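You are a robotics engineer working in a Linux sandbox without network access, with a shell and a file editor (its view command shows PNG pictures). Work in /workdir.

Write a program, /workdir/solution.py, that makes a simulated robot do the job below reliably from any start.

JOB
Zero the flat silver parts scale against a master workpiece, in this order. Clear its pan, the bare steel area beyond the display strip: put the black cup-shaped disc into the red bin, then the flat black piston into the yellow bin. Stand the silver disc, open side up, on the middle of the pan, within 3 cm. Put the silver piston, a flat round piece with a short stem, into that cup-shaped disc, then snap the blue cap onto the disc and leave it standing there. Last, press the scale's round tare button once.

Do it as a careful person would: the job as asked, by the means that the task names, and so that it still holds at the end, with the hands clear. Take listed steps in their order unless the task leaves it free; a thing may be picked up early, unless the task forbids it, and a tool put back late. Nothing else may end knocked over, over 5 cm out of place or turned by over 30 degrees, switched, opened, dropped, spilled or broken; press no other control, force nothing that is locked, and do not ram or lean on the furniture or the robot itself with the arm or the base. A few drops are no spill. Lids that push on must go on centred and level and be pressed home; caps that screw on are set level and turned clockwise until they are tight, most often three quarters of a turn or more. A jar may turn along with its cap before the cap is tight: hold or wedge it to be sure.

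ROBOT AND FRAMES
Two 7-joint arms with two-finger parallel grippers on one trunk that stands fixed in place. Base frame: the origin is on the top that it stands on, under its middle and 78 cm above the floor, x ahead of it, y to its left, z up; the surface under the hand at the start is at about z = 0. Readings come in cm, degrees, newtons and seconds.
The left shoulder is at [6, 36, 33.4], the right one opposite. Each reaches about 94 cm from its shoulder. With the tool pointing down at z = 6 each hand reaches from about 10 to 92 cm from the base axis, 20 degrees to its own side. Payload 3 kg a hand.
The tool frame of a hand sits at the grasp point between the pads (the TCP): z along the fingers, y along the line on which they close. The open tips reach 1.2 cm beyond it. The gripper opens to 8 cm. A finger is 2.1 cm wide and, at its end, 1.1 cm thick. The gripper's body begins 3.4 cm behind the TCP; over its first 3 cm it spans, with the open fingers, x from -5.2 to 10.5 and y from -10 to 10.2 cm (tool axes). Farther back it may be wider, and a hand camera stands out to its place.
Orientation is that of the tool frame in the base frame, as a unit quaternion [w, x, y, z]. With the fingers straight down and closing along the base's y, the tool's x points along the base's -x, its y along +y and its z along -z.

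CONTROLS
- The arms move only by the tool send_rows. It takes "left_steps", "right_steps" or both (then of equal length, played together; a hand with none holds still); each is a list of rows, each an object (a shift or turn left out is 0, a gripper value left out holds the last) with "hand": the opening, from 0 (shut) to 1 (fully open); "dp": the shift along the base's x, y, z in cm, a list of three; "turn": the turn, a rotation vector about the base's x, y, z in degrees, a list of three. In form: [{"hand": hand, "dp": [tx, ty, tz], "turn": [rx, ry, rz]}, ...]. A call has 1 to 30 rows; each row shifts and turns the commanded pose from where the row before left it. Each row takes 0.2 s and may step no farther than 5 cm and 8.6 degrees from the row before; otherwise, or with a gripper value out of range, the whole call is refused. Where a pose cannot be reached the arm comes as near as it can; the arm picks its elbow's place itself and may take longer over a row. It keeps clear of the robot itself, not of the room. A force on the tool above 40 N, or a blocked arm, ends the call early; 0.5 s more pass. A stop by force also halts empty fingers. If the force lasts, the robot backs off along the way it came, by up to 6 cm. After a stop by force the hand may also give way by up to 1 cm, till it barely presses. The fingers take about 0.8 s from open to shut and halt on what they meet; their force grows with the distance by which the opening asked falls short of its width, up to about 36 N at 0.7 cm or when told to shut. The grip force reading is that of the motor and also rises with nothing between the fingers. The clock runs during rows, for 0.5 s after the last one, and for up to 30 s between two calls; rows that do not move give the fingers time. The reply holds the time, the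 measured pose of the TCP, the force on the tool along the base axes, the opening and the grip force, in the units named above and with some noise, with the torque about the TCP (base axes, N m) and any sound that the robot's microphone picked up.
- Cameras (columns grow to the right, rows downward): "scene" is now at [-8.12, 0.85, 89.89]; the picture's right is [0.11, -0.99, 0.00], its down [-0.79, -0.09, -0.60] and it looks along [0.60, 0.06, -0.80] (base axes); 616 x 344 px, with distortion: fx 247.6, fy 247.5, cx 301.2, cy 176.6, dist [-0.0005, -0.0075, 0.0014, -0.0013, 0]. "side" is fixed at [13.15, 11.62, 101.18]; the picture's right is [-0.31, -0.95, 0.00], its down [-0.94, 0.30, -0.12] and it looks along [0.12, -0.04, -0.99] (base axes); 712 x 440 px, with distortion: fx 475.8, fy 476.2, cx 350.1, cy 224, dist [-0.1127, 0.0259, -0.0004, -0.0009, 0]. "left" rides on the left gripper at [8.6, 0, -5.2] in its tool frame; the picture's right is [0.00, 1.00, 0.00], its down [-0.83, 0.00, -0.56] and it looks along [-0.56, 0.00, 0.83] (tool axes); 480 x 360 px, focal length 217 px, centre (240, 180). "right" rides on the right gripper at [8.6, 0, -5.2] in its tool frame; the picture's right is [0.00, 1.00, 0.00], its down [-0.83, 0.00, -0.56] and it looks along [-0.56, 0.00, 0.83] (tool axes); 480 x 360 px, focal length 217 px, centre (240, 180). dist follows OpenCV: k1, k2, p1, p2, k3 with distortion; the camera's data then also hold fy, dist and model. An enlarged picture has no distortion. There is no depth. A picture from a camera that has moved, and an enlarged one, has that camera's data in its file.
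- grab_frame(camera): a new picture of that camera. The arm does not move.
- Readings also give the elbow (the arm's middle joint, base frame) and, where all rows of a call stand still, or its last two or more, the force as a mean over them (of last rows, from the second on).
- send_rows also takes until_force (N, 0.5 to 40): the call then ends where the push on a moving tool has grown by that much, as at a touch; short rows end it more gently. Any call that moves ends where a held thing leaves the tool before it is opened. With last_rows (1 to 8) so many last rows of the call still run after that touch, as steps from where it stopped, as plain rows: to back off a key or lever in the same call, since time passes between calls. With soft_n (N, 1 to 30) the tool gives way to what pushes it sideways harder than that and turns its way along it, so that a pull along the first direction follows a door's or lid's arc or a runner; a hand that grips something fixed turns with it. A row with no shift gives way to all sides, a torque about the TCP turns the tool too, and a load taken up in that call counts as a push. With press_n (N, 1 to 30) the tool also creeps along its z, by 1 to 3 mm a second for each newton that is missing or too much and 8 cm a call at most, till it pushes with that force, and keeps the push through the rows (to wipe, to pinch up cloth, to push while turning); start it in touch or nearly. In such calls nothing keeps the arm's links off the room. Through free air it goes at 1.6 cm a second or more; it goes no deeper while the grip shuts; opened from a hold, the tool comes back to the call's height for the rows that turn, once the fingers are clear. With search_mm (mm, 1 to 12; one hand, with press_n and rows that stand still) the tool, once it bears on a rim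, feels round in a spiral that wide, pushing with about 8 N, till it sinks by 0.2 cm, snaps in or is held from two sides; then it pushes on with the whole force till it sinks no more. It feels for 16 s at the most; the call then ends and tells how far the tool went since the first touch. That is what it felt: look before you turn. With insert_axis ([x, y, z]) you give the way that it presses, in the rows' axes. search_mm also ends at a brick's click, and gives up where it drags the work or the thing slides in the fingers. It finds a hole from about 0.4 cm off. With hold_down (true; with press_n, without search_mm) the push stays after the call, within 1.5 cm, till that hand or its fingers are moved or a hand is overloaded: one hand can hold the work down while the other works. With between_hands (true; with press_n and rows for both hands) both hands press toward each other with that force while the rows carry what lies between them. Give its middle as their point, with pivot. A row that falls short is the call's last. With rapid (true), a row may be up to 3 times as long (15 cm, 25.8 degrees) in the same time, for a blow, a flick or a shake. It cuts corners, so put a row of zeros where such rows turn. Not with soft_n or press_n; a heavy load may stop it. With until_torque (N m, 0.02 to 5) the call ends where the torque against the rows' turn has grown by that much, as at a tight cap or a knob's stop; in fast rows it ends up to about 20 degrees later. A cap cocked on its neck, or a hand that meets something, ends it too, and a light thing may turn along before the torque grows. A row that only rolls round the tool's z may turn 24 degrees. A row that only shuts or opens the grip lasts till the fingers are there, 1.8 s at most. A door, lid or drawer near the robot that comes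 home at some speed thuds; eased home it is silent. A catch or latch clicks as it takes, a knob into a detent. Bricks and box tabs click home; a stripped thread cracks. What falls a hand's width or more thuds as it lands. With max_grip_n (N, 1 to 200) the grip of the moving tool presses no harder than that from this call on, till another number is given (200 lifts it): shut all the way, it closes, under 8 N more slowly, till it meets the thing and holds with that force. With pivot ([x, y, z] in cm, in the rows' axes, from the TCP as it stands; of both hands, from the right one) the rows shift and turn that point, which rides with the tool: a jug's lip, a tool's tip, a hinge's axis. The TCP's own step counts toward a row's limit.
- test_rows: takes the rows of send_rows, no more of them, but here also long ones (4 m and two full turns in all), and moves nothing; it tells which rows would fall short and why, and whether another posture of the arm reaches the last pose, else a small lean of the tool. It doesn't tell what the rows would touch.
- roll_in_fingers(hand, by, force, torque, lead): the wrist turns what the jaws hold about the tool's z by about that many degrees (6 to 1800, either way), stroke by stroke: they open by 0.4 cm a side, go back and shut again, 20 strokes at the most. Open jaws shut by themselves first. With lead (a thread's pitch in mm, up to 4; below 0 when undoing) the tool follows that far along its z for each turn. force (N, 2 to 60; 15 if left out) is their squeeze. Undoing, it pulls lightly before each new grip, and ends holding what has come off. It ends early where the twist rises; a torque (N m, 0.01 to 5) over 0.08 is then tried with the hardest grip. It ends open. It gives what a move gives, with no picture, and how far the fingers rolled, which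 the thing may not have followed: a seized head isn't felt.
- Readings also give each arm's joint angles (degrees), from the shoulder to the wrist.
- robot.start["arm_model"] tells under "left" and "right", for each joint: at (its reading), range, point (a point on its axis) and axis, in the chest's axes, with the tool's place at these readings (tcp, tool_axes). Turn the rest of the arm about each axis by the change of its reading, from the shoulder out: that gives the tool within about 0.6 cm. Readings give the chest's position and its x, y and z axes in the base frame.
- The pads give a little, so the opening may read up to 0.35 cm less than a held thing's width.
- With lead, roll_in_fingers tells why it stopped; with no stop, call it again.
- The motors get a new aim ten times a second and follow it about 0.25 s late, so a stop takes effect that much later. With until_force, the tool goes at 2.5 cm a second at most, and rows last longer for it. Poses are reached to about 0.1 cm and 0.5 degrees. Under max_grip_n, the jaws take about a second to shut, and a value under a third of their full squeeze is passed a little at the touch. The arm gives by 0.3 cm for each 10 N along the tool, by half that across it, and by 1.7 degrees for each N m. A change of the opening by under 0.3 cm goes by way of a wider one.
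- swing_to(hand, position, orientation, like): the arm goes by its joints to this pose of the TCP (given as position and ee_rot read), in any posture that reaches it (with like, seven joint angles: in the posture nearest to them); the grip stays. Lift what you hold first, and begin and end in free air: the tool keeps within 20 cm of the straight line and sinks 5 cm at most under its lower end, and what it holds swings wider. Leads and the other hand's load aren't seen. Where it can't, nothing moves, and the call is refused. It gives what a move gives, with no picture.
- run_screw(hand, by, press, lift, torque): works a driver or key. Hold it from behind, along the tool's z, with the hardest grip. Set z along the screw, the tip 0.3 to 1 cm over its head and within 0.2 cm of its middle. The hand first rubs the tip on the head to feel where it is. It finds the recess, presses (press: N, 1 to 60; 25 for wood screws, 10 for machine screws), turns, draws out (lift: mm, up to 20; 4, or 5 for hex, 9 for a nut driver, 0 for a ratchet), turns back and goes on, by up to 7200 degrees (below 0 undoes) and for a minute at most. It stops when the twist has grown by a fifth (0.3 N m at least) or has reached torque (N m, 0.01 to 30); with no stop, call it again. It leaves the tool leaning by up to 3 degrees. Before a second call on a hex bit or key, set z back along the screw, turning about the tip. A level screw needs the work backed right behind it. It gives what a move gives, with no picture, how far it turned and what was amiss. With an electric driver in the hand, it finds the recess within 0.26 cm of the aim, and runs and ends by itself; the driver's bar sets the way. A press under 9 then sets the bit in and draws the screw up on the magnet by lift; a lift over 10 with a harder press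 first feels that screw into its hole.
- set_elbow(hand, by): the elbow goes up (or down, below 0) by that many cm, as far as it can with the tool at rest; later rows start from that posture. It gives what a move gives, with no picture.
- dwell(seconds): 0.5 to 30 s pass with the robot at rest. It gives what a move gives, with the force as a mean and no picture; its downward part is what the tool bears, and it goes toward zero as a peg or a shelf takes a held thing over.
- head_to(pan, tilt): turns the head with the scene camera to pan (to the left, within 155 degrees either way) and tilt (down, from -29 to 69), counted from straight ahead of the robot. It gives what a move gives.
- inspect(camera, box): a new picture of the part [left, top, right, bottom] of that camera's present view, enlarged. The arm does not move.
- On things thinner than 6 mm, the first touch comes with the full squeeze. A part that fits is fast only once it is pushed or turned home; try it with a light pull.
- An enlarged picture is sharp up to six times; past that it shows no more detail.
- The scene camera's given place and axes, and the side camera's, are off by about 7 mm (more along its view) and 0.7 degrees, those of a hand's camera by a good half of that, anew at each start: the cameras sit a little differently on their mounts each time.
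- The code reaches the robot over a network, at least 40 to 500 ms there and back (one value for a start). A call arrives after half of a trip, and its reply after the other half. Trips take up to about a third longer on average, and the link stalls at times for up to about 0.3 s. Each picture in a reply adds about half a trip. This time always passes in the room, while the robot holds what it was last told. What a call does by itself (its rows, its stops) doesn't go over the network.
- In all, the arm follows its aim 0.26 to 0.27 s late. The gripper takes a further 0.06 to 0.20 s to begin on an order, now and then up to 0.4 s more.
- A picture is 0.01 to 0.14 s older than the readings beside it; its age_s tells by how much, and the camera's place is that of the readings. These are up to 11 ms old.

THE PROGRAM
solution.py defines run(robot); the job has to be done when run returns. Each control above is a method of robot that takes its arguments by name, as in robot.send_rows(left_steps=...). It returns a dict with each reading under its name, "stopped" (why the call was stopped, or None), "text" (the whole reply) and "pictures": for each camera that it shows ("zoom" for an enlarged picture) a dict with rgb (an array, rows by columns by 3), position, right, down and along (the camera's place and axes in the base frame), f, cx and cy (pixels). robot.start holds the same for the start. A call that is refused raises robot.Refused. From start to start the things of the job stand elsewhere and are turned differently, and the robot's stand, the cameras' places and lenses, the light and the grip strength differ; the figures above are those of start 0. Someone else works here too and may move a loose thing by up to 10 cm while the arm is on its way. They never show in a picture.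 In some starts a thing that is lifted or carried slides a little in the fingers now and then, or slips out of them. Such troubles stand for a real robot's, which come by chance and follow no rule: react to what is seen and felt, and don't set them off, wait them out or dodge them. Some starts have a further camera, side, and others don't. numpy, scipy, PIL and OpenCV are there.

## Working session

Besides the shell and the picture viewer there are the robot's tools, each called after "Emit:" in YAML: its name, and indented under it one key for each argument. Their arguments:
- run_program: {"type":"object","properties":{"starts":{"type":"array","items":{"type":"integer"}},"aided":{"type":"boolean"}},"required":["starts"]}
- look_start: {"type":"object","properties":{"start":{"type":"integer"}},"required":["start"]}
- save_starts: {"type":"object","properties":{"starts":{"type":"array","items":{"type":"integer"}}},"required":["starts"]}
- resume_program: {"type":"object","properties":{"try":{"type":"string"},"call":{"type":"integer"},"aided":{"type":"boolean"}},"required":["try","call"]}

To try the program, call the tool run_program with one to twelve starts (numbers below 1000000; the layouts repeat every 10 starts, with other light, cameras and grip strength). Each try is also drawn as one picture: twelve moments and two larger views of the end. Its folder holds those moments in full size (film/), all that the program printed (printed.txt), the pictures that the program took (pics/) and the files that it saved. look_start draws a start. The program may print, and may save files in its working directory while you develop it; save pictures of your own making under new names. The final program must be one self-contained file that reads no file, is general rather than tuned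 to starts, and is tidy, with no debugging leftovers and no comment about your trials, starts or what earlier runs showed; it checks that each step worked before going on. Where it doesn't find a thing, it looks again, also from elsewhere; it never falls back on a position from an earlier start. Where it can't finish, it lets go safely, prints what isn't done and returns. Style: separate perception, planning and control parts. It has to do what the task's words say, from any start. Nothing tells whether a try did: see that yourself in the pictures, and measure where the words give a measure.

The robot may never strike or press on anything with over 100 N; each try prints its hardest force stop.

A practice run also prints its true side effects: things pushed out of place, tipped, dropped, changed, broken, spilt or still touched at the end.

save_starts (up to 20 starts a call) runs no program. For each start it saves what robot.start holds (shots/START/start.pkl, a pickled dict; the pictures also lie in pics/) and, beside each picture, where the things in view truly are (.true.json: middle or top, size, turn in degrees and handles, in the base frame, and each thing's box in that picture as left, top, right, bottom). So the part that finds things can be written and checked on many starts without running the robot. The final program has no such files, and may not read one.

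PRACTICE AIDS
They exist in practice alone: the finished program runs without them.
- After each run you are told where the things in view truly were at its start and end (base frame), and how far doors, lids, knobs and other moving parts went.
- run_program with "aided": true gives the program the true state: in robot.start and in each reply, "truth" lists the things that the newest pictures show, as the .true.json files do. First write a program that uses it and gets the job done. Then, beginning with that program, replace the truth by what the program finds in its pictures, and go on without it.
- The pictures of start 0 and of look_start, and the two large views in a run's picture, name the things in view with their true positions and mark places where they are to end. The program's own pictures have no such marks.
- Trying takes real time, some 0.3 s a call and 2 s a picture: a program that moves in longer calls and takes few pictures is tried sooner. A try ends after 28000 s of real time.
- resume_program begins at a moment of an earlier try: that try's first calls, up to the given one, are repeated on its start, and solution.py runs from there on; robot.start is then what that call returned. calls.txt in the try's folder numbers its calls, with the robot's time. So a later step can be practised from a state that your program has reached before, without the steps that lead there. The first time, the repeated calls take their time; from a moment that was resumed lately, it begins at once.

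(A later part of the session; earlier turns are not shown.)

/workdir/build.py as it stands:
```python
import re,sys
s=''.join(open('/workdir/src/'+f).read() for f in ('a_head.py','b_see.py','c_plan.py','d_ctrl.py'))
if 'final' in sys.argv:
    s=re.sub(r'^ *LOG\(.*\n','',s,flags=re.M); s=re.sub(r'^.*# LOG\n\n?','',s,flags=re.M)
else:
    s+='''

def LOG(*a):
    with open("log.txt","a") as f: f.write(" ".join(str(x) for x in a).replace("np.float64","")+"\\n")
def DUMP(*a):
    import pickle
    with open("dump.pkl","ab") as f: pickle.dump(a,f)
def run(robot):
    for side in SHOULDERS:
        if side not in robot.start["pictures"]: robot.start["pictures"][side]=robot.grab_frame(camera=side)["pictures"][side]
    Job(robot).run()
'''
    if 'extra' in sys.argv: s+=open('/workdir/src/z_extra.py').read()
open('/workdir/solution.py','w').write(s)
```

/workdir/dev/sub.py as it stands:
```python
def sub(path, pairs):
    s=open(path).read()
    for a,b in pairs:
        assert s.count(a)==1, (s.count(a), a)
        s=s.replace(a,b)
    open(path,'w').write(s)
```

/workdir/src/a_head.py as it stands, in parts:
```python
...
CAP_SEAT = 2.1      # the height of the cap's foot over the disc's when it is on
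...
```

```bash
cd /workdir; wc -l src/*.py; cat src/d_ctrl.py
```

```text
  183 src/a_head.py
  536 src/b_see.py
  428 src/c_plan.py
  774 src/d_ctrl.py
   25 src/z_extra.py
 1946 total
# ======================================================================================
# Control
# ======================================================================================

GRIP_FORCE = 25
ATTEMPTS = 6
TRAVEL_HEIGHT = 8.0     # an empty hand keeps its fingertips above the bins
PARKED = {side: Pose(np.array([34.0, 57.0 * sign, 42.0]), 20.0 * sign) for side, sign in OUTWARD.items()}
PARKED_JOINTS = [-37, -40, 0, 141, 0, 78, -17]
VANTAGES = ((31, 0, 28), (53, 4, 36), (38, 20, 30), (38, -18, 30), (24, 0, 26), (40, 4, 38), (60, -6, 38))


class Setback(Exception):
    """A step did not go as planned; it may be tried again."""


class Arm:
    """One arm with its fingers and its camera."""

    def __init__(self, robot, side, readings):
        self.robot, self.side, self.readings = robot, side, readings
        self.mount = None       # the camera's mount error, once it has been measured
        self.targets_tried = []     # the parts on which it was tried to measure it
        self.load = None
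        self.sounds = []

    def reading(self, name):
        return self.readings[f"{self.side}_{name}"]

    @property
    def point(self):
        return np.array(self.reading("position"), float)

    @property
    def opening(self):
        return max(self.reading("grip_width"), 0.0)

    @property
    def axes(self):
        """The tool's axes, from the joint angles, which are read more finely than its quaternion."""
        model, turn = self.robot.start["arm_model"][self.side], Rotation.identity()
        for axis, at, now in zip(model["axis"], model["at"], self.reading("joint angles")):
            turn = turn * Rotation.from_rotvec(np.multiply(axis, now - at) / np.linalg.norm(axis), degrees=True)
        return np.transpose(self.readings["chest axes"]) @ turn.as_matrix() @ np.transpose(model["tool_axes"])

    @property
    def pose(self):
        axes, middle = self.axes, bearing(self.side, self.point) - 45 * OUTWARD[self.side]
        yaw = np.degrees(np.arctan2(-axes[0, 1], axes[1, 1]))
        pitch = np.degrees(np.arctan2(-axes[2, 0], -axes[2, 2]))
        return Pose(self.point, middle + (yaw - middle + 180) % 360 - 180, pitch)

    @property
    def contorted(self):
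        """Whether the shoulder has wound itself up to near the end of its travel."""
        return np.abs(self.reading("joint angles")[:3]).max() > 135

    def call(self, control, **arguments):
        """Call one of the robot's controls, and keep its readings and what it heard."""
        try:
            reply = control(**arguments)
        except self.robot.Refused as refusal:
            raise Setback(f"a move was refused ({refusal})") from refusal
        self.readings.update(reply)
        self.sounds += [line for line in reply["text"].splitlines() if line.startswith("heard")]
        LOG("J", self.side, np.round(self.reading("joint angles")).astype(int).tolist(), self.point.round(1).tolist())
        return reply

    def send(self, rows, **options):
        """Play rows; gives why they were stopped, or None."""
        for first in range(0, len(rows), 30):
            reply = self.call(self.robot.send_rows, **{f"{self.side}_steps": rows[first:first + 30]}, **options)
            if reply["stopped"] and "as much as was asked" not in reply["stopped"] or "out of reach" in reply["text"]: LOG("TEXT", reply["stopped"], [l for l in reply["text"].splitlines() if "reach" in l or "heard" in l], self.point, self.opening)  # LOG
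            if reply["stopped"] or "out of reach" in reply["text"]:
                return reply["stopped"]
        return None

    def rows_through(self, poses, most_shift=4.5, most_turn=8.0):
        """Rows that lead from the present pose through poses."""
        rows, point, axes = [], self.point, self.axes
        for pose in poses:
            shift, turn = pose.point - point, Rotation.from_matrix(pose.axes @ axes.T).as_rotvec(degrees=True)
            count = int(max(np.linalg.norm(shift) / most_shift, np.linalg.norm(turn) / most_turn)) + 1
            rows += [{"dp": (shift / count).tolist(), "turn": (turn / count).tolist()}] * count
            point, axes = pose.point, pose.axes
        return rows

    def can_follow(self, poses):
        """Ask the robot whether the arm reaches all the poses."""
        samples = [poses[k] for k in np.unique(np.linspace(0, len(poses) - 1, 30).round().astype(int))]
        try:
            verdict = self.robot.test_rows(**{f"{self.side}_steps": self.rows_through(samples, np.inf, np.inf)})["text"]
        except self.robot.Refused:
            return False
        if "every row is in reach" not in verdict: LOG("TEST", self.side, poses[-1], verdict[:400].replace("\n", " "))  # LOG
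        return "every row is in reach" in verdict

    def follow(self, poses):
        """Go through poses; tells whether the last one was reached."""
        stopped = self.send(self.rows_through(poses) + [{}, {}])
        self.check_load()
        if stopped:
            raise Setback(f"the {self.side} arm was stopped ({stopped})")
        return np.linalg.norm(self.point - poses[-1].point) < 0.6

    def move(self, pose):
        if not self.follow(sweep(self.pose, pose)):
            raise Setback(f"the {self.side} arm fell short")

    def ease(self, poses, force, step=0.1):
        """Go slowly through poses until something pushes back; tells whether something did."""
        stopped = self.send(self.rows_through(poses, step, 2.0), until_force=force)
        self.check_load()
        return bool(stopped)

    def feel(self, shift, force, step=0.1):
        """Shift slowly until something pushes back; tells whether something did."""
        count = int(np.linalg.norm(shift) / step) + 1
        stopped = self.send([{"dp": (np.asarray(shift) / count).tolist()}] * count, until_force=force)
        self.check_load()
        return bool(stopped)

    def unwind(self):
        """Rise, and swing by the joints into the parking pose with the arm untwisted."""
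        self.send(self.rows_through([self.pose.raised_to(30)]))
        parked = PARKED[self.side]
        self.call(self.robot.swing_to, hand=self.side, position=parked.point.tolist(), like=PARKED_JOINTS,
                  orientation=np.roll(Rotation.from_matrix(parked.axes).as_quat(), 1).tolist())
        self.check_load()

    def grip(self, width):
        self.send([{"hand": float(np.clip(width / 8, 0, 1))}, {}], max_grip_n=GRIP_FORCE)

    def check_load(self):
        if self.load and (self.opening < 0.5 * self.load.width or "left the" in self.readings["text"]):
            name, self.load = self.load.name, None
            raise Setback(f"the {name} slipped out of the fingers")

    def held(self):
        """The foot and the axis of the load, in the base frame."""
        return self.point + self.axes @ self.load.foot, self.axes @ self.load.axis

    def view(self, picture, with_load=True):
        """A picture of the hand's camera as a view, in which the hand and its load are hidden."""
        margin = 0.35 if self.mount is None else 0.05
        hidden = [box_points(np.subtract(lower, margin), np.add(upper, margin), 9)
                  for lower, upper in (PALM, *finger_boxes(self.opening))]
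        if self.load and with_load:
            hidden.append(self.load.foot + 1.08 * (self.load.points() - self.load.foot))
        return View(picture, np.zeros(6) if self.mount is None else self.mount,
                    [self.point + points @ self.axes.T for points in hidden])

    def picture(self):
        return self.view(self.robot.grab_frame(camera=self.side)["pictures"][self.side])

    def enlarged(self, box):
        return self.view(self.robot.inspect(camera=self.side, box=[int(round(v)) for v in box])["pictures"]["zoom"])

    def close_up(self, points):
        """An enlarged picture that holds the points."""
        lens = self.robot.start["pictures"][self.side]
        size = np.array(lens["rgb"].shape[1::-1])
        axes = dict(zip(("right", "down", "along"), np.array(CAMERA_AXES) @ self.axes.T))
        pixels = self.view({**lens, **axes, "position": self.point + self.axes @ CAMERA_PLACE}).project(points)
        half = size / 2 * np.clip((np.ptp(pixels, axis=0) / size).max(), 1 / 6, 1)
        middle = np.clip((pixels.min(0) + pixels.max(0)) / 2, half, size - half)
        return self.enlarged([*(middle - half), *(middle + half)])

    def survey(self, in_detail):
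        """The camera's whole view and, in detail, its four quarters enlarged."""
        whole = self.picture()
        height, width = whole.rgb.shape[:2]
        return [whole] + [self.enlarged([x * width, y * height, (x + 0.55) * width, (y + 0.55) * height])
                          for x in (0, 0.45) for y in (0, 0.35) if in_detail]


class Job:
    """The steps of the job. One arm works at a time; the other is parked."""

    def __init__(self, robot):
        readings = dict(robot.start)
        self.arms = {side: Arm(robot, side, readings) for side in SHOULDERS}
        self.arm = self.arms["right"]
        self.world = World()
        self.tare_clicked = False

    def heard(self, sound):
        return any(sound in line for arm in self.arms.values() for line in arm.sounds)

    # ---- moving about ----

    def take_route(self, goal, lowest, onward):
        """Follow the first free route that the arm can reach all along; tells whether the hand got there."""
        arm = self.arm
        routes = plan_routes(arm.side, self.world, arm.opening, arm.load, arm.pose, goal, lowest)
        for route in itertools.islice(routes, 20):
            if arm.can_follow(route + sweep(goal, onward or goal)):
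                return arm.follow([pose for k, pose in enumerate(route) if pose.point[2] < 24 or k % 2] + [goal])
        LOG("no way", arm.pose, goal)
        return False

    def reach(self, goal, lowest=TRAVEL_HEIGHT, onward=None):
        """Try for a pose by a free way, such that the arm can go on from there to the pose `onward`."""
        arrived = self.take_route(goal, lowest, onward)
        if not arrived and self.arm.contorted:
            LOG("UNWIND")
            self.arm.unwind()
            arrived = self.take_route(goal, max(lowest, TRAVEL_HEIGHT), onward)
        if not arrived:
            self.world.unreached.append((self.arm.side, goal))
        return arrived

    def travel(self, goal, lowest=TRAVEL_HEIGHT, onward=None):
        if not self.reach(goal, lowest, onward):
            raise Setback(f"the {self.arm.side} hand did not get to its place")

    def park(self):
        self.travel(PARKED[self.arm.side], lowest=14)

    def use(self, side):
        """Go on with this arm."""
        if side != self.arm.side:
            self.park()
            self.arm = self.arms[side]

    def side_costs(self):
        """What it costs to go on with each arm."""
        return {side: 3.0 * (side != self.arm.side) for side in SHOULDERS}

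    # ---- looking ----

    def sight(self, name, foot, view=None, slack=1.2):
        """Where the part stands, if a close picture shows it upright near this place."""
        shape = SHAPES[name]
        view = view or self.arm.close_up(shape.hull(foot, slack))
        view = view.behind(self.world.screens(foot, view.origin))
        rough = self.arm.mount is None
        seen = fit_round(view, shape, foot, slack=slack, depth=1.5 if rough else 0.3)
        LOG("sight", name, foot.round(2), "->", seen.foot.round(2), round(seen.score, 2))
        if seen.score < shape.least_score or abs(seen.foot[2] - foot[2]) > (2.5 if rough else 0.8):
            return None
        return settled(view, shape, seen, foot[2])

    def spot(self, name, views, centre):
        """Pick the part out of a survey and confirm it in a close picture."""
        shape = SHAPES[name]
        for foot in self.world.candidates(views, name, shape, centre)[:3]:
            view = self.arm.close_up(shape.hull(foot, 1.2))
            foot = self.sight(name, foot, view)
            if foot is not None and has_its_colour(view, shape, foot) and not is_in_station(self.world, foot):
                self.world.parts[name] = np.r_[foot[:2], self.world.floor(foot)]
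                return

    def examine(self, name, place):
        """Look closely, from two sides, whether the part stands or lies near this place, and note it if so."""
        arm, world, shape, views = self.arm, self.world, SHAPES[name].tipped, []
        world.forget(name)
        for turn in (25, -65):
            yaw = bearing(arm.side, place) + turn * OUTWARD[arm.side]
            pose = plan_look(arm.side, world, place + UP, yaw, arm.opening, HOVER)
            if pose is None or not self.reach(pose):
                return
            views.append(arm.close_up(shape.hull(place, 1.8)))
        feet = [self.sight(name, place, view, slack=1.5) for view in views]
        if all(foot is not None for foot in feet):
            world.parts[name] = np.mean(feet, axis=0)
            return
        seen = fit_any_way(views, shape, place, slack=1.5)
        LOG("any way", name, place.round(1), seen.foot.round(2), seen.axis.round(2), round(seen.score, 2))
        DUMP("any", name, [(view.picture, view.mount, view.hidden) for view in views], place, seen.foot, seen.axis, seen.score)  # LOG
        if seen.score > 0.3 and is_open_ground(world, seen.foot):
            world.parts[name] = seen.foot
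            if seen.tilt > 8:
                world.tipped[name] = seen.axis

    def spot_tipped(self, name, views, centre):
        """Examine whatever in a survey might be the part lying some other way up."""
        lumps = self.world.candidates(views, name, SHAPES[name].tipped, centre)
        for place in [place for place in lumps if is_open_ground(self.world, place)][:3]:
            if name not in self.world.parts:
                self.examine(name, place)

    def search(self, names=(), near=None):
        """Survey from one place after another until the fixtures and the named parts are found.
        A part that was lost `near` a place may have tipped."""
        world = self.world
        for name in names:
            world.forget(name)
        nearby = () if near is None else ((near[0], near[1], 24), (near[0] + 8, near[1] - 6, 30))
        for vantage in nearby + VANTAGES:
            pose = plan_survey(self.arm.side, world, vantage)
            if pose is None or not self.reach(pose, lowest=20):
                continue
            views, centre = self.arm.survey(in_detail=not set(names) <= set(world.parts)), pose.point[:2]
            world.note_fixtures(views, centre)
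            for spot, name in itertools.product((self.spot, self.spot_tipped) if nearby else (self.spot,), names):
                if world.scale and name not in world.parts:
                    spot(name, views, centre)
            LOG("survey", vantage, world.scale, world.pallet, world.bins, {k: v.round(1).tolist() for k, v in world.parts.items()})
< truncated lines 306-466 >
...d rest there."""
        arm = self.arm
        for _ in range(ATTEMPTS):
            _, pose = plan_release(arm.side, self.world, arm.load, spots, arm.pose.yaw, tilt)
            if pose is None:
                break
            if self.reach(pose.shifted(above * UP), min(arm.point[2], pose.point[2]) + 0.7, pose):
                return pose
        raise Setback(f"there is no room to put the {arm.load.name} down")

    def let_go(self):
        arm = self.arm
        arm.load = None
        arm.grip(arm.opening + 1.0)
        arm.move(arm.pose.backed(3))

    def set_down(self, pose):
        """Lower the load until it rests on something, a little below the pose at most, and let go."""
        arm = self.arm
        if not arm.feel(pose.point + 0.8 * UP - arm.point, 3, step=0.3):
            arm.feel(-1.1 * UP, 3)
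        LOG("set down", (arm.point - pose.point).round(2), pose)
        name, foot = arm.load.name, arm.held()[0]
        if arm.point[2] > pose.point[2] + MOST_SLIDE + 0.2:
            self.world.taken.append(foot)
            arm.move(arm.pose.shifted(1.5 * UP))
            raise Setback(f"the {name} met something on its way down")
        self.world.parts[name] = np.r_[foot[:2], self.world.floor(foot)]
        self.let_go()

    def put_aside(self, tilt=20):
        """Stand whatever is held on the nearest free place."""
        if self.arm.load:
            self.set_down(self.carry(free_spots(self.world, self.arm.held()[0]), tilt=tilt))

    def insert(self, name, depth, leans):
        """Take a part to the silver disc, lead it `depth` into the bore at one of the leans, and let go."""
        world, disc = self.world, SHAPES["silver disc"]

        def spots():
            return [(0.0, world.parts["silver disc"] + disc.height * UP)]

        self.take(name, spots)
        arm = self.arm
        for _ in range(ATTEMPTS):
            pose, cup = self.carry(spots()), world.parts["silver disc"]
            picture = self.measure_load(also=cup + tube_points(2.6, 2, 2.5))
            seen = fit_round(arm.view(picture), disc, cup, slack=1.0)
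            LOG("cup", (seen.foot - cup).round(3), round(seen.score, 2))
            if seen.score < disc.least_score - 0.1:
                world.taken.append(world.forget("silver disc"))
                raise Setback("the silver disc is no longer in its place")
            world.parts["silver disc"], mouth = seen.foot, seen.foot + disc.height * UP
            way = plan_entry(arm.side, world, arm.load, mouth, pose.yaw, depth, leans)
            arm.move(way[0])
            blocked = arm.ease(way, 3.5, step=0.14)
            foot = arm.held()[0]
            LOG("entry", name, round(way[0].pitch - way[-1].pitch), (foot - mouth).round(2), arm.readings["stopped"] and arm.readings["stopped"][:18])
            fingers_allow = arm.load.foot @ -arm.load.axis - FINGER_TIP + 0.05
            if self.heard("snap") or mouth[2] - foot[2] > (0.55 if blocked else 0.3) * min(depth, fingers_allow):
                world.parts["silver disc"] = np.r_[foot[:2], cup[2]]
                return self.let_go()
            arm.move(arm.pose.shifted(1.2 * UP))
        raise Setback(f"the {name} does not go into the silver disc")

    def rest_fingers_over(self, point, opening=0):
        """Bring the fingers over a point that they are to press; gives the pose in which they would touch it."""
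        side, pose = plan_press(self.world, point, opening, self.side_costs())
        if pose is None:
            raise Setback("there is no room to press")
        self.use(side)
        self.arm.grip(4)
        self.travel(pose.backed(HOVER), onward=pose)
        return pose

    # ---- the steps of the job ----

    def look_round(self):
        """Raise both hands, park the left one, and find everything."""
        for side in ("right", "left"):
            self.arm = self.arms[side]
            self.arm.move(self.arm.pose.raised_to(32))
        self.use("right")
        self.search(["blue cap", "black disc", "black piston", "silver disc", "silver piston"])

    def is_in_bin(self, name, colour):
        """Look for the part in the bin and, if it is not seen there, wherever it is."""
        world, lost_at = self.world, self.arm.point
        self.look_from_above(world.bins[colour].middle, distance=15)
        self.watch_fixtures()
        place, foot = world.bins[colour], world.forget(name)
        if foot is not None:
            foot = self.sight(name, foot, slack=2.0)
        if foot is None:
            foot = black_thing_in_bin(self.arm.close_up(place.middle + tube_points(9, 0, BIN_TOP)), place)
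        if foot is None:
            self.search([name], near=lost_at)
        else:
            world.parts[name] = foot
        return world.bins[colour].covers(world.parts[name], BIN_HALF, -0.5)

    def put_in_bin(self, name, colour):
        """Set a black part down in its bin, and look that it is there."""
        world = self.world

        def spots():
            return bin_spots(world.bins[colour])

        may_be_in = name not in world.parts or world.bins[colour].covers(world.parts[name], BIN_HALF)
        if may_be_in and self.is_in_bin(name, colour):
            return
        self.take(name, spots, tilt=20)
        for _ in range(ATTEMPTS):
            planned = world.bins[colour].middle
            pose = self.carry(spots(), BIN_TOP + MOST_SLIDE + 0.3, tilt=20)
            if not self.watch_fixtures() and flat_distance(planned, world.bins[colour].middle) < 1.0:
                LOG("bin pose", pose, self.arm.side)
                self.set_down(pose)
                if self.is_in_bin(name, colour):
                    return
                break
        raise Setback(f"the {name} is not in the {colour} bin")

    def disc_is_on_pan(self, within):
        """Look whether the silver disc stands on the middle of the pan."""
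        self.locate("silver disc", near=self.world.pan_middle())
        self.watch_fixtures()
        off = flat_distance(self.world.parts["silver disc"], self.world.pan_middle())
        return off < within and "silver disc" not in self.world.tipped

    def stand_disc(self):
        """Stand the silver disc on the middle of the pan, and look that it is there."""
        world = self.world

        def spots():
            return [(0.0, world.pan_middle())]

        self.take("silver disc", spots)
        for _ in range(ATTEMPTS):
            pose = self.carry(spots())
            self.measure_load()
            if not self.watch_fixtures() and abs(self.arm.load.upright_pitch - pose.pitch) < 6:
                self.set_down(self.arm.load.pose_for(world.pan_middle(), pose.yaw, pose.pitch))
                if self.disc_is_on_pan(1.5):
                    return
                break
        raise Setback("the silver disc is not on the middle of the pan")

    def keep_disc_on_pan(self):
        if not self.disc_is_on_pan(2.2):
            self.stand_disc()

    def look_on_disc(self, name, most_sunk):
        """Note the part's place if it lies on the silver disc's rim."""
        rim = self.world.parts["silver disc"] + SHAPES["silver disc"].height * UP
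        view = self.arm.close_up(SHAPES[name].hull(rim, 1.5))
        seen = fit_round(view, SHAPES[name], rim - 0.2 * UP, slack=1.8, depth=0.5, tilts=np.eye(3)[:2])
        LOG("on disc", name, (seen.foot - rim).round(2), round(seen.tilt, 1), round(seen.score, 2))
        if seen.score > SHAPES[name].least_score + 0.05 and seen.foot[2] > rim[2] - most_sunk:
            self.world.parts[name] = seen.foot
            return seen
        return None

    def press_into_bore(self):
        """Press one finger into the silver disc; gives how far over the disc's foot its tip came to rest."""
        cup, disc = self.world.parts["silver disc"], SHAPES["silver disc"]
        pose = self.rest_fingers_over(cup + disc.height * UP, opening=4)
        arm = self.arm
        arm.move(pose.backed(2.2))
        arm.ease([pose.backed(-1.1)], 3)
        if arm.point[2] < pose.point[2] + 1.0:
            arm.ease([pose.backed(-1.1)], 30)
        height = disc.height + arm.point[2] - pose.point[2]
        LOG("poked", height.round(2), arm.reading("wrist_force"))
        arm.move(pose.backed(3))
        return height

    def piston_is_seated(self):
        """Look whether the piston lies on the disc's floor. Where that is not seen, feel for its stem,
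        which also presses down a piston that has jammed in the bore at a slant."""
        for _ in range(ATTEMPTS):
            self.keep_disc_on_pan()
            cup = self.world.parts["silver disc"]
            seen = fit_round(self.arm.close_up(SHAPES["silver disc"].hull(cup, 0.2)), SEATED_PISTON, cup, slack=0.15)
            LOG("seated", (seen.foot - cup).round(2), round(seen.score, 2))
            if seen.score > SEATED_PISTON.least_score:
                return True
            if self.look_on_disc("silver piston", 0.25):
                return False
            proud = self.press_into_bore() - SEATED_PISTON.face[1]
            if proud < 0.12:
                return proud > -0.2
        return False

    def put_piston_in(self):
        """Put the silver piston into the disc, unless it has already fallen in, and check it."""
        if {"silver piston", "silver disc"} <= set(self.world.parts) or not self.piston_is_seated():
            self.insert("silver piston", 0.6, leans=(20, -20, 15, -15, 10, -10))
            if not self.piston_is_seated():
                raise Setback("the silver piston does not lie in the disc")

    def cap_is_seated(self):
        """Look whether the cap lies level and centred on the disc, with its plug in the bore."""
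        world = self.world
        if "silver disc" in world.parts:
            self.look_from_above(world.parts["silver disc"] + 3 * UP)
            seen = self.look_on_disc("blue cap", 0.8)
            if seen:
                sunk = seen.foot[2] - world.parts["silver disc"][2] < CAP_SEAT + 0.17
                if sunk and seen.tilt < 3.5:
                    world.parts["silver disc"] = np.r_[seen.foot[:2], world.parts["silver disc"][2]]
                return sunk and seen.tilt < 3.5
        if not self.heard("snap"):
            self.keep_disc_on_pan()
        return False

    def snap_cap_on(self):
        """Lay the cap on the disc, press it till it is heard to snap, and look that it sits.
        Once it has snapped it is not taken again, for the disc would come with it."""
        name, world = "blue cap", self.world
        untouched = {name, "silver disc"} <= set(world.parts) and world.parts[name][2] < CAP_SEAT
        if not self.heard("snap") and (untouched or not self.cap_is_seated()):
            self.insert(name, 0.38, leans=(10, -10))
            if not self.cap_is_seated():
                raise Setback("the blue cap does not lie flat on the disc")
        pose = self.rest_fingers_over(world.parts["silver disc"] + (CAP_SEAT + SHAPES[name].height) * UP)
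        arm = self.arm
        arm.grip(0)
        arm.move(pose.shifted(0.6 * UP))
        for force in (16, 24, 32):
            if not arm.feel(-2.0 * UP, force) or self.heard("snap"):
                break
        LOG("pressed", force, (arm.point - pose.point).round(2), arm.reading("wrist_force"), arm.sounds)
        arm.move(pose.backed(3))
        arm.grip(5)
        if not self.cap_is_seated() or not self.heard("snap"):
            raise Setback("the blue cap has not snapped on")

    def scale_reads_zero(self):
        display = self.world.scale.point(DISPLAY, SCALE_TOP)
        self.look_from_above(display, distance=12)
        self.watch_fixtures()
        return display_reads_zero(self.arm.close_up(display + tube_points(4, 0, 0)), self.world.scale)

    def press_tare(self):
        """Press the tare button in one light stroke, never again once it has clicked, and read the display."""
        world, name = self.world, "tare button"
        if not self.tare_clicked:
            button = world.scale.point(TARE_BUTTON, SCALE_TOP)
            pose = self.rest_fingers_over(button + SHAPES[name].height * UP)
            if self.arm.mount is None:
                self.calibrate()
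                self.travel(pose.backed(HOVER))
            arm, foot = self.arm, self.sight(name, button)
            if foot is None:
                world.scale = None
                raise Setback("the tare button is not where it was seen")
            pose = pose.shifted(foot - button)
            arm.grip(0)
            arm.move(pose.shifted(1.2 * UP))
            arm.move(pose.shifted(0.6 * UP))
            arm.sounds.clear()
            arm.send([{"dp": [0, 0, -0.05]}] * 26 + [{"dp": [0, 0, 0.3]}] * 2, until_force=2.5, last_rows=2)
            LOG("tare", arm.readings["stopped"], arm.sounds, (arm.point - pose.point).round(2))
            self.tare_clicked = any("click" in line for line in arm.sounds)
            arm.move(pose.backed(3))
            arm.grip(6)
        if not self.scale_reads_zero():
            raise Setback("the scale does not read zero")

    # ---- the whole job ----

    def attempt(self, step):
        """Do a step, trying again after setbacks; tells whether it was done."""
        for _ in range(ATTEMPTS):
            try:
                if step != self.look_round and self.world.missing():
                    self.search()
                self.put_aside()
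                step()
                return True
            except Setback as setback:
                print(f"Setback: {setback}.")
                LOG("SETBACK", setback, self.arm.point, self.arm.readings["clock"])
        return False

    def lower_and_let_go(self):
        if self.arm.load:
            self.arm.feel(-self.arm.held()[0][2] * UP, 3, step=0.3)
            self.let_go()

    def withdraw(self):
        """Let go of whatever is still held and take the hand clear."""
        for action in (self.put_aside, self.lower_and_let_go, self.park):
            try:
                action()
            except Setback as setback:
                print(f"While withdrawing: {setback}.")

    def run(self):
        """Do the steps in their order, as far as they succeed, and tell what is left."""
        steps = (("look round", self.look_round),
                 ("put the black disc into the red bin", lambda: self.put_in_bin("black disc", "red")),
                 ("put the black piston into the yellow bin", lambda: self.put_in_bin("black piston", "yellow")),
                 ("stand the silver disc on the pan", self.stand_disc),
                 ("put the silver piston into the disc", self.put_piston_in),
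                 ("snap the blue cap on", self.snap_cap_on),
                 ("press the tare button", self.press_tare))
        undone = [text for text, _ in itertools.dropwhile(lambda step: self.attempt(step[1]), steps)]
        self.withdraw()
        print(f"Not done: {'; '.join(undone)}." if undone else "Done.")


def run(robot):
    Job(robot).run()
```

```bash
cd /workdir; sed -n 300,470p src/d_ctrl.py
```

```text
            missing = [name for name in names if name not in world.parts] + world.missing()
            if not missing:
                return
        raise Setback(f"cannot find the {', '.join(missing)}")

    def watch_fixtures(self):
        """Check in passing that the bins and the scale stand where they stood; tells whether one had to be sought."""
        world, view = self.world, self.arm.picture()
        if any(np.linalg.norm(view.origin - place) < 3 for place in world.misleading):
            return False
        before = world.fixtures()
        for colour in world.follow_bins(view):
            del world.bins[colour]
        if world.follow_scale(view):
            world.scale = None
        gone = world.missing()
        if gone:
            LOG("gone", gone)
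            self.search(near=before[gone[0]].middle)
            if all(flat_distance(before[name].middle, world.fixtures()[name].middle) < 1.5 for name in gone):
                world.misleading.append(view.origin)
        return bool(gone)

    def look_from_above(self, point, distance=HOVER + 2):
        pose = plan_look(self.arm.side, self.world, point, self.arm.pose.yaw, self.arm.opening, distance)
        if pose is None:
            raise Setback("there is no free place to look from")
        self.travel(pose)

    def locate(self, name, near):
        """Find a part again: first where it should be, then wherever it is."""
        foot = None if name in self.world.tipped else self.world.parts.get(name)
        if foot is not None:
            self.look_from_above(foot + SHAPES[name].height * UP)
            foot = self.sight(name, foot, slack=1.5)
        if foot is None:
            self.search([name], near)
        else:
            self.world.parts[name] = foot

    def calibrate(self):
        """Measure the mount error of the arm's camera by looking at one part from several sides."""
        arm, world, looks = self.arm, self.world, []
        arm.grip(6)
        name, poses = plan_camera_check(arm.side, world, arm.opening, arm.targets_tried)
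        shape, foot, yaws = SHAPES[name], world.parts[name], []
        arm.targets_tried.append(name)
        for pose in filter(self.reach, poses):
            view = arm.close_up(shape.hull(foot, 1.5))
            seen = fit_round(view.behind(world.screens(foot, view.origin)), shape, foot, slack=2.4, depth=1.8)
            if seen.score < shape.least_score:
                self.search([name], near=foot)
                raise Setback(f"the {name} was not where it had been seen")
            looks.append((view.picture, (seen.foot + shape.face[1] * UP - view.origin) @ view.axes))
            yaws.append(pose.yaw)
        if len(looks) < 5 or np.ptp(yaws) < 80:
            raise Setback("there is too little room to check the camera")
        mount, misfits = fit_mount(looks, foot[2] + shape.face[1])
        LOG("calibrated", name, arm.side, mount[:3].round(2), np.degrees(mount[3:]).round(2), (10 * misfits).round(2))
        if np.sort(misfits)[-2] > 0.07:
            raise Setback("the looks for checking the camera do not agree")
        arm.mount = mount

    # ---- handling ----

    def take(self, name, spots, tilt=0):
        """Grasp a part in a way that suits the spots where it is to go. One that has to stand is first set upright."""
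        world = self.world
        for _ in range(ATTEMPTS):
            if name not in world.parts:
                self.search([name], near=self.arm.point)
            if name in world.tipped:
                self.pick_up_tipped(name)
                if SHAPES[name].colour == "black":
                    return
                self.put_aside(tilt=0)
                self.examine(name, world.parts[name])
                continue
            expected, grasp = world.parts[name], plan_grasp(world, name, spots(), tilt, self.side_costs())
            LOG("plan", name, grasp and (grasp.side, grasp.pose, grasp.opening))
            if grasp is None:
                self.search([name], near=expected)
                raise Setback(f"there is no room to grasp the {name}")
            self.use(grasp.side)
            if self.arm.mount is None:
                self.calibrate()
            self.arm.grip(grasp.opening)
            if not self.reach(grasp.pose.backed(HOVER), onward=grasp.pose) or self.watch_fixtures():
                continue
            foot = self.sight(name, expected)
            if foot is None:
                self.search([name], near=expected)
                if flat_distance(world.parts[name], expected) < 1 and name not in world.tipped:
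                    self.examine(name, expected)
                continue
            world.parts[name], grasp = foot, grasp.shifted(foot - expected)
            if grasp.is_free(world, foot):
                self.pick_up(name, grasp)
                return
        raise Setback(f"could not get at the {name}")

    def pick_up(self, name, grasp):
        """From above a standing part: go down, take a last look, and shut the fingers on it."""
        arm, shape, expected = self.arm, SHAPES[name], self.world.parts[name]
        self.approach(grasp, shape.height + FINGER_TIP + 0.6 - shape.grip_height, step=0.5)
        foot = self.sight(name, expected, slack=0.5)
        if foot is None:
            self.back_off(grasp, f"the {name} was no longer under the fingers")
        self.close_on(grasp.shifted(foot - expected))
        arm.load = replace(grasp.load, foot=(foot - arm.point) @ arm.axes * [1, 0, 1], axis=UP @ arm.axes)
        self.world.forget(name)

    def pick_up_tipped(self, name):
        """Take a tipped part across its waist."""
        grasp = plan_pickup(self.world, name, self.side_costs())
        LOG("plan tipped", name, grasp and (grasp.side, grasp.pose, round(grasp.load.upright_pitch)))
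        self.world.forget(name)
        if grasp is None:
            raise Setback(f"there is no room to pick up the tipped {name}")
        self.use(grasp.side)
        self.arm.grip(grasp.opening)
        self.travel(grasp.pose.backed(HOVER), onward=grasp.pose)
        self.close_on(grasp)
        self.arm.load = grasp.load

    def approach(self, grasp, short, step):
        """Go in along the tool to `short` before the grasp, minding what the hand meets."""
        goal = grasp.pose.backed(short)
        if self.arm.ease([goal], 4, step) and self.arm.point[2] > goal.point[2] + 0.2:
            self.world.unreached.append((grasp.side, goal))
            self.back_off(grasp, f"the hand met something on its way to the {grasp.load.name}")

    def close_on(self, grasp):
        """Go in to the grasp, shut the fingers, and check that they hold something of the right width."""
        self.approach(grasp, 0, step=0.25)
        self.arm.grip(0)
        LOG("gripped", grasp.load.name, self.arm.opening, (self.arm.point - grasp.pose.point).round(2))
        if abs(self.arm.opening - grasp.load.width + 0.1) > 0.35:
            self.arm.grip(grasp.opening)
            self.back_off(grasp, f"the fingers did not get hold of the {grasp.load.name}")

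    def back_off(self, grasp, reason):
        self.arm.move(grasp.pose.backed(HOVER))
        raise Setback(reason)

    def measure_load(self, also=np.zeros((0, 3))):
        """See how the part sits in the fingers, in a picture that also holds these points; gives the picture."""
        arm, name = self.arm, self.arm.load.name
        shape, (foot, axis) = SHAPES[name], arm.held()
        picture = arm.close_up(np.vstack([shape.hull(foot, 0.5), shape.hull(foot - MOST_SLIDE * axis), also])).picture
        view = arm.view(picture, with_load=False)
        seen = fit_round(view, shape, foot, axis, slack=1.4, depth=1.2, tilts=[arm.axes[:, 1]])
        DUMP("load", name, picture, arm.mount, arm.point, arm.axes, arm.opening, foot, axis)  # LOG
        LOG("load", name, ((seen.foot - foot) @ arm.axes).round(2), round(seen.tilt, 1), round(seen.score, 2))
        if seen.score < shape.least_score - 0.07:
            raise Setback(f"cannot see how the {name} sits in the fingers")
        arm.load = replace(arm.load, foot=(seen.foot - arm.point) @ arm.axes, axis=seen.axis @ arm.axes)
        return picture

    def carry(self, spots, above=MOST_SLIDE + 0.3, tilt=0):
        """Bring the load to a height over the best of the spots; gives the pose in which it would rest there."""
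        arm = self.arm
        for _ in range(ATTEMPTS):
            _, pose = plan_release(arm.side, self.world, arm.load, spots, arm.pose.yaw, tilt)
            if pose is None:
                break
            if self.reach(pose.shifted(above * UP), min(arm.point[2], pose.point[2]) + 0.7, pose):
                return pose
        raise Setback(f"there is no room to put the {arm.load.name} down")

    def let_go(self):
```

```bash
cd /workdir; cat src/a_head.py; grep -h "on disc blue" runs/04[5-8]_*/log.txt runs/032_*/log.txt | awk '{print}' | head -90
```

```text
"""Zero the parts scale against a master workpiece.

The file has four parts: the shapes of the things, perception (pictures in, places out),
planning (places in, hand poses out) and control (the arms and the steps of the job).
Lengths are in cm, angles in degrees, forces in newtons, places in the base frame.
"""
import itertools
from dataclasses import dataclass, replace

import cv2
import numpy as np
from scipy.optimize import least_squares, minimize
from scipy.signal import correlate
from scipy.spatial.transform import Rotation

UP = np.array([0.0, 0.0, 1.0])


def turned(yaw):
    """The matrix of a turn about the vertical."""
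    return Rotation.from_euler("z", yaw, degrees=True).as_matrix()


def flat_distance(a, b):
    return float(np.hypot(a[0] - b[0], a[1] - b[1]))


# ======================================================================================
# Shapes
# ======================================================================================

def circle(radius, centre=(0, 0)):
    angle = np.linspace(0, 2 * np.pi, 120, endpoint=False)
    return np.column_stack([np.cos(angle), np.sin(angle)]) * radius + centre


def oblong(half, corner=0.0, centre=(0, 0)):
    """Evenly spaced points round a rectangle with rounded corners."""
    arc = circle(corner + 1e-3)
    knots = arc + np.sign(np.roll(arc, -1, 0) + arc) * (np.array(half) - corner)
    knots = np.vstack([knots, knots[:1]])
    length = np.r_[0, np.cumsum(np.linalg.norm(np.diff(knots, axis=0), axis=1))]
    along = np.arange(0, length[-1], 0.05)
    return np.column_stack([np.interp(along, length, knots[:, k]) for k in (0, 1)]) + centre


def box_points(lower, upper, spacing=1.2):
    """Points on the faces of a box."""
    ticks = [np.linspace(a, b, int(np.ceil((b - a) / spacing)) + 1) for a, b in zip(lower, upper)]
    points = np.array(list(itertools.product(*ticks)))
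    return points[(np.isclose(points, lower) | np.isclose(points, upper)).any(1)]


def tube_points(radius, bottom, top):
    """Points on the wall of an upright tube."""
    return np.array([(x, y, z) for x, y in circle(radius)[::6]
                     for z in np.linspace(bottom, top, int(np.ceil((top - bottom) / 1.2)) + 1)])


@dataclass(frozen=True)
class Shape:
    """A round thing, measured from the middle of its foot."""
    colour: str
    solids: tuple               # tubes: inner radius, outer radius, bottom, top
    edges: tuple                # circular edges that show from near by: radius, height
    face: tuple                 # a circle on its upper face: radius, height
    marks: tuple = ()           # circular edges that show from afar: radius, height, weight
    underside: tuple = ()       # circular edges that show once it has tipped
    flanks: bool = False        # whether the straight outlines of its tubes count as edges
    waist: float = 0.0          # the height at which it is widest
    grip_width: float = 0.0
    grip_height: float = 0.0
    tip_height: float = 0.0     # no corner of a finger that takes it goes lower
    usual_lean: float = 20.0    # of the fingers that take it, at most
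    least_score: float = 0.47   # of a fit that counts as a sighting

    @property
    def radius(self):
        return max(solid[1] for solid in self.solids)

    @property
    def height(self):
        return max(solid[3] for solid in self.solids)

    @property
    def tipped(self):
        """The shape as it shows when it lies any way up; from afar it is no more than a lump."""
        lump = tuple((share * self.radius, 0.8 * self.radius, 0.14) for share in np.linspace(0.7, 1.15, 10))
        return replace(self, edges=self.edges + self.underside, flanks=True, marks=lump)

    def hull(self, foot, margin=0.0):
        """Points round the thing as it stands there."""
        return foot + tube_points(self.radius + margin, 0, self.height)

    def waist_height(self, axis):
        """How high the middle of its waist is when it lies with its axis this way."""
        return max(radius * np.hypot(*axis[:2]) + (self.waist - z) * axis[2]
                   for _, radius, *heights in self.solids for z in heights)

    def lying_foot(self, place, axis):
        """Its foot when it lies at this place with its axis this way."""
        return place + self.waist_height(axis) * UP - self.waist * axis


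def cup_shape(colour, top, grip_height, least_score):
    return Shape(colour, solids=((0, 2.0, 0, 0.5), (1.5, 2.0, 0, top)),
                 edges=((1.935, top), (1.56, top), (1.995, top - 0.07), (1.5, top - 0.07), (0.4, 0.5)),
                 face=(1.75, top), marks=((1.97, top, 0.55), (1.53, top, 0.45)), underside=((1.935, 0), (1.995, 0.07)),
                 waist=top / 2, grip_width=4.0, grip_height=grip_height, tip_height=0.7, least_score=least_score)


def piston_shape(colour):
    return Shape(colour, solids=((0, 1.43, 0, 0.6), (0, 1.48, 0.26, 0.34), (0, 0.4, 0, 1.55)),
                 edges=((1.365, 0.6), (1.425, 0.535), (1.425, 0.385), (1.47, 0.26), (1.42, 0.07),
                        (0.335, 1.55), (0.4, 1.49)),
                 face=(0.95, 0.6), marks=((1.41, 0.55, 0.75), (0.38, 1.55, 0.25)), underside=((1.365, 0),),
                 waist=0.3, grip_width=0.8, grip_height=1.97, tip_height=0.77, least_score=0.4)


SHAPES = {
    "black disc": cup_shape("black", top=2.1, grip_height=1.9, least_score=0.47),
    "black piston": piston_shape("black"),
    "silver disc": cup_shape("silver", top=2.5, grip_height=2.0, least_score=0.41),
    "silver piston": piston_shape("silver"),
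    "blue cap": Shape("blue", solids=((0, 1.45, 0, 0.4), (0, 2.0, 0.4, 0.8)),
                      edges=((1.935, 0.8), (1.995, 0.735), (2.0, 0.48), (0.45, 0.8)),
                      face=(1.2, 0.8), marks=((1.98, 0.75, 1.0),), underside=((1.39, 0), (1.45, 0.06), (1.935, 0.4)),
                      waist=0.6, grip_width=4.0, grip_height=1.55, tip_height=0.25, usual_lean=10),
    "tare button": Shape("black", solids=((0, 0.9, 0, 0.25),), edges=((0.9, 0.2), (0.9, 0.02)), face=(0.75, 0.25),
                         marks=((0.9, 0.15, 1.0),)),
}
# The silver disc with the silver piston down on its floor; the edges are the piston's.
SEATED_PISTON = Shape("silver", solids=((1.5, 2.0, 0, 2.5), (0, 1.43, 0, 1.1), (0, 0.4, 0, 2.05)),
                      edges=((1.365, 1.1), (1.425, 1.035), (0.335, 2.05), (0.4, 1.99)), face=(0.3, 2.05),
                      least_score=0.4)
BORE_RADIUS = 1.5
CAP_SEAT = 2.1      # the height of the cap's foot over the disc's when it is on

SCALE_HALF, SCALE_TOP, SCALE_CORNER = (8.35, 7.85), 1.8, 1.7
PAN_MIDDLE, TARE_BUTTON, DISPLAY = (1.8, 0.0), (-6.2, -5.2), (-6.15, 0.0)   # in the scale's frame
DISPLAY_HALF = (1.25, 3.0)
BIN_HALF, BIN_TOP, BIN_LOW_END, BIN_SLOPE_START, BIN_FLOOR = (7.5, 5.0), 5.0, 3.0, 2.3, 0.3
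PALLET_HALF, PALLET_TOP, PALLET_HOLE, PALLET_HOLE_RADIUS = (5.75, 9.25), 15.2, (3.15, 6.35), 2.15

CAMERA_PLACE = np.array([8.6, 0.0, -5.2])       # of a hand's camera, in the tool frame
CAMERA_AXES = ((0, 1, 0), (-0.8275, 0, -0.5615), (-0.5615, 0, 0.8275))      # right, down, along
FINGER_TIP = 1.2
PALM = ((-3.2, -10.2, -3.5), (3.2, 10.2, -3.4))


def finger_boxes(opening):
    """Lower and upper corners of the boxes that hold the two fingers, in the tool frame."""
    boxes = []
    for side in (-1, 1):
        for thickness, back, front in ((1.25, -0.9, FINGER_TIP), (2.0, -2.0, -0.7), (2.8, -3.4, -1.8)):
            y = sorted((side * opening / 2, side * (opening / 2 + thickness)))
            boxes.append(((-1.05, y[0], back), (1.05, y[1], front)))
    return boxes


@dataclass(frozen=True)
class Place:
    """Where an oblong thing stands."""
    x: float
    y: float
    yaw: float

    def __repr__(self): return f"({self.x:.1f},{self.y:.1f},{self.yaw:.0f})"  # LOG

    @property
    def middle(self):
        return np.array([self.x, self.y, 0.0])

    def point(self, local, z=0.0):
        return self.middle + turned(self.yaw) @ [local[0], local[1], z]

    def local(self, points):
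        return (points - self.middle) @ turned(self.yaw)

    def covers(self, points, half, margin=0.0):
        return (np.abs(self.local(points)[..., :2]) <= np.add(half, margin)).all(-1)


on disc blue cap [ 0.    0.02 -0.4 ] 1.0 0.69
on disc blue cap [-0.04  0.01 -0.36] 0.6 0.69
on disc blue cap [-0.03 -0.04 -0.37] 0.4 0.7
on disc blue cap [ 0.04  0.1  -0.42] 0.3 0.7
on disc blue cap [-0.06 -0.02 -0.4 ] 0.2 0.7
on disc blue cap [-0.03  0.02 -0.4 ] 0.6 0.73
on disc blue cap [-0.05  0.13 -0.34] 0.3 0.73
on disc blue cap [ 0.06  0.04 -0.29] 0.6 0.73
on disc blue cap [ 0.   -0.08 -0.3 ] 0.7 0.72
on disc blue cap [ 0.    0.11 -0.29] 0.2 0.74
on disc blue cap [-0.06 -0.07 -0.34] 0.4 0.71
on disc blue cap [ 0.02  0.06 -0.35] 0.2 0.67
on disc blue cap [ 0.01 -0.09 -0.42] 0.2 0.7
on disc blue cap [ 0.02  0.06 -0.4 ] 0.3 0.67
on disc blue cap [-0.03  0.06 -0.33] 0.1 0.75
on disc blue cap [-0.01 -0.05 -0.3 ] 0.1 0.74
on disc blue cap [ 0.03 -0.04 -0.42] 0.4 0.7
on disc blue cap [ 0.02 -0.03 -0.39] 0.5 0.69
on disc blue cap [ 0.13  0.04 -0.33] 0.3 0.75
on disc blue cap [ 0.01 -0.02 -0.32] 0.5 0.73
on disc blue cap [ 0.05 -0.02 -0.39] 0.4 0.69
on disc blue cap [-0.03  0.01 -0.36] 0.7 0.72
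on disc blue cap [ 0.01  0.   -0.39] 0.3 0.74
on disc blue cap [ 0.07  0.1  -0.37] 0.6 0.74
on disc blue cap [-0.   -0.07 -0.39] 0.1 0.69
on disc blue cap [-0.    0.11 -0.4 ] 0.1 0.7
on disc blue cap [ 0.02  0.1  -0.37] 0.3 0.73
on disc blue cap [ 0.02  0.02 -0.36] 0.2 0.73
on disc blue cap [ 0.01 -0.03 -0.34] 0.5 0.74
on disc blue cap [-0.03  0.03 -0.38] 0.3 0.71
on disc blue cap [-0.07 -0.03 -0.38] 0.2 0.69
on disc blue cap [ 0.05  0.01 -0.39] 0.4 0.7
on disc blue cap [-0.02 -0.03 -0.32] 0.3 0.73
on disc blue cap [-0.04  0.03 -0.27] 0.6 0.74
on disc blue cap [ 0.06  0.01 -0.4 ] 0.4 0.7
on disc blue cap [-0.06 -0.04 -0.36] 0.2 0.7
on disc blue cap [-0.02 -0.02 -0.39] 0.1 0.7
on disc blue cap [ 0.01  0.01 -0.36] 0.1 0.69
on disc blue cap [ 0.01 -0.03 -0.36] 0.5 0.7
on disc blue cap [ 0.06  0.09 -0.4 ] 0.7 0.69
on disc blue cap [ 0.01 -0.07 -0.35] 0.6 0.7
on disc blue cap [ 0.03  0.12 -0.42] 0.2 0.69
on disc blue cap [ 0.01 -0.02 -0.38] 0.3 0.68
on disc blue cap [ 0.01  0.07 -0.35] 0.6 0.71
on disc blue cap [-0.04  0.05 -0.34] 0.3 0.75
on disc blue cap [-0.05 -0.05 -0.32] 0.2 0.74
on disc blue cap [-0.08  0.01 -0.2 ] 0.5 0.7
on disc blue cap [-0.02 -0.04 -0.33] 1.6 0.7
on disc blue cap [-0.08 -0.   -0.27] 1.1 0.74
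on disc blue cap [ 0.01 -0.03 -0.39] 0.5 0.72
on disc blue cap [ 0.04  0.03 -0.39] 0.7 0.72
on disc blue cap [-0.05  0.01 -0.42] 0.2 0.7
on disc blue cap [ 0.05 -0.01 -0.37] 0.5 0.7
on disc blue cap [-0.05 -0.01 -0.4 ] 0.4 0.71
on disc blue cap [-0.02  0.05 -0.38] 0.5 0.71
on disc blue cap [-0.08  0.03 -0.38] 0.3 0.72
on disc blue cap [-0.    0.08 -0.38] 0.4 0.71
on disc blue cap [-0.25  0.02 -0.37] 0.2 0.72
on disc blue cap [ 0.04  0.   -0.35] 0.5 0.71
on disc blue cap [-0.09  0.13 -0.35] 0.4 0.73
on disc blue cap [ 0.01  0.06 -0.34] 0.3 0.73
on disc blue cap [ 0.66 -0.54  0.03] 2.4 0.72
on disc blue cap [-0.04 -0.03 -0.3 ] 1.0 0.74
on disc blue cap [-0.06 -0.04 -0.3 ] 0.6 0.75
on disc blue cap [ 0.19  0.06 -0.39] 0.3 0.68
on disc blue cap [ 0.09  0.01 -0.4 ] 0.5 0.69
on disc blue cap [ 0.   -0.04 -0.37] 0.3 0.71
on disc blue cap [ 0.01  0.11 -0.36] 0.3 0.71
on disc blue cap [ 0.11 -0.08 -0.35] 0.5 0.74
on disc blue cap [ 0.02  0.05 -0.31] 0.4 0.74
on disc blue cap [ 0.02 -0.03 -0.36] 0.3 0.68
on disc blue cap [ 0.06  0.11 -0.35] 0.2 0.67
on disc blue cap [ 0.02 -0.05 -0.42] 0.4 0.7
on disc blue cap [ 0.06  0.16 -0.4 ] 0.5 0.71
```

```bash
cd /workdir; python - <<'E'
exec(open('dev/sub.py').read())
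sub('src/d_ctrl.py',[("< CAP_SEAT + 0.17","< CAP_SEAT + 0.25")])
E
python build.py; cat dev/summ.sh
```

```text
#!/bin/bash
for d in runs/$1_*; do echo "== $d"; grep -E "^(entry|SETBACK|TEST|no way|UNWIND|poked|pressed|tare|seated|TEXT)" $d/log.txt | cut -c1-${2:-210}; done
```

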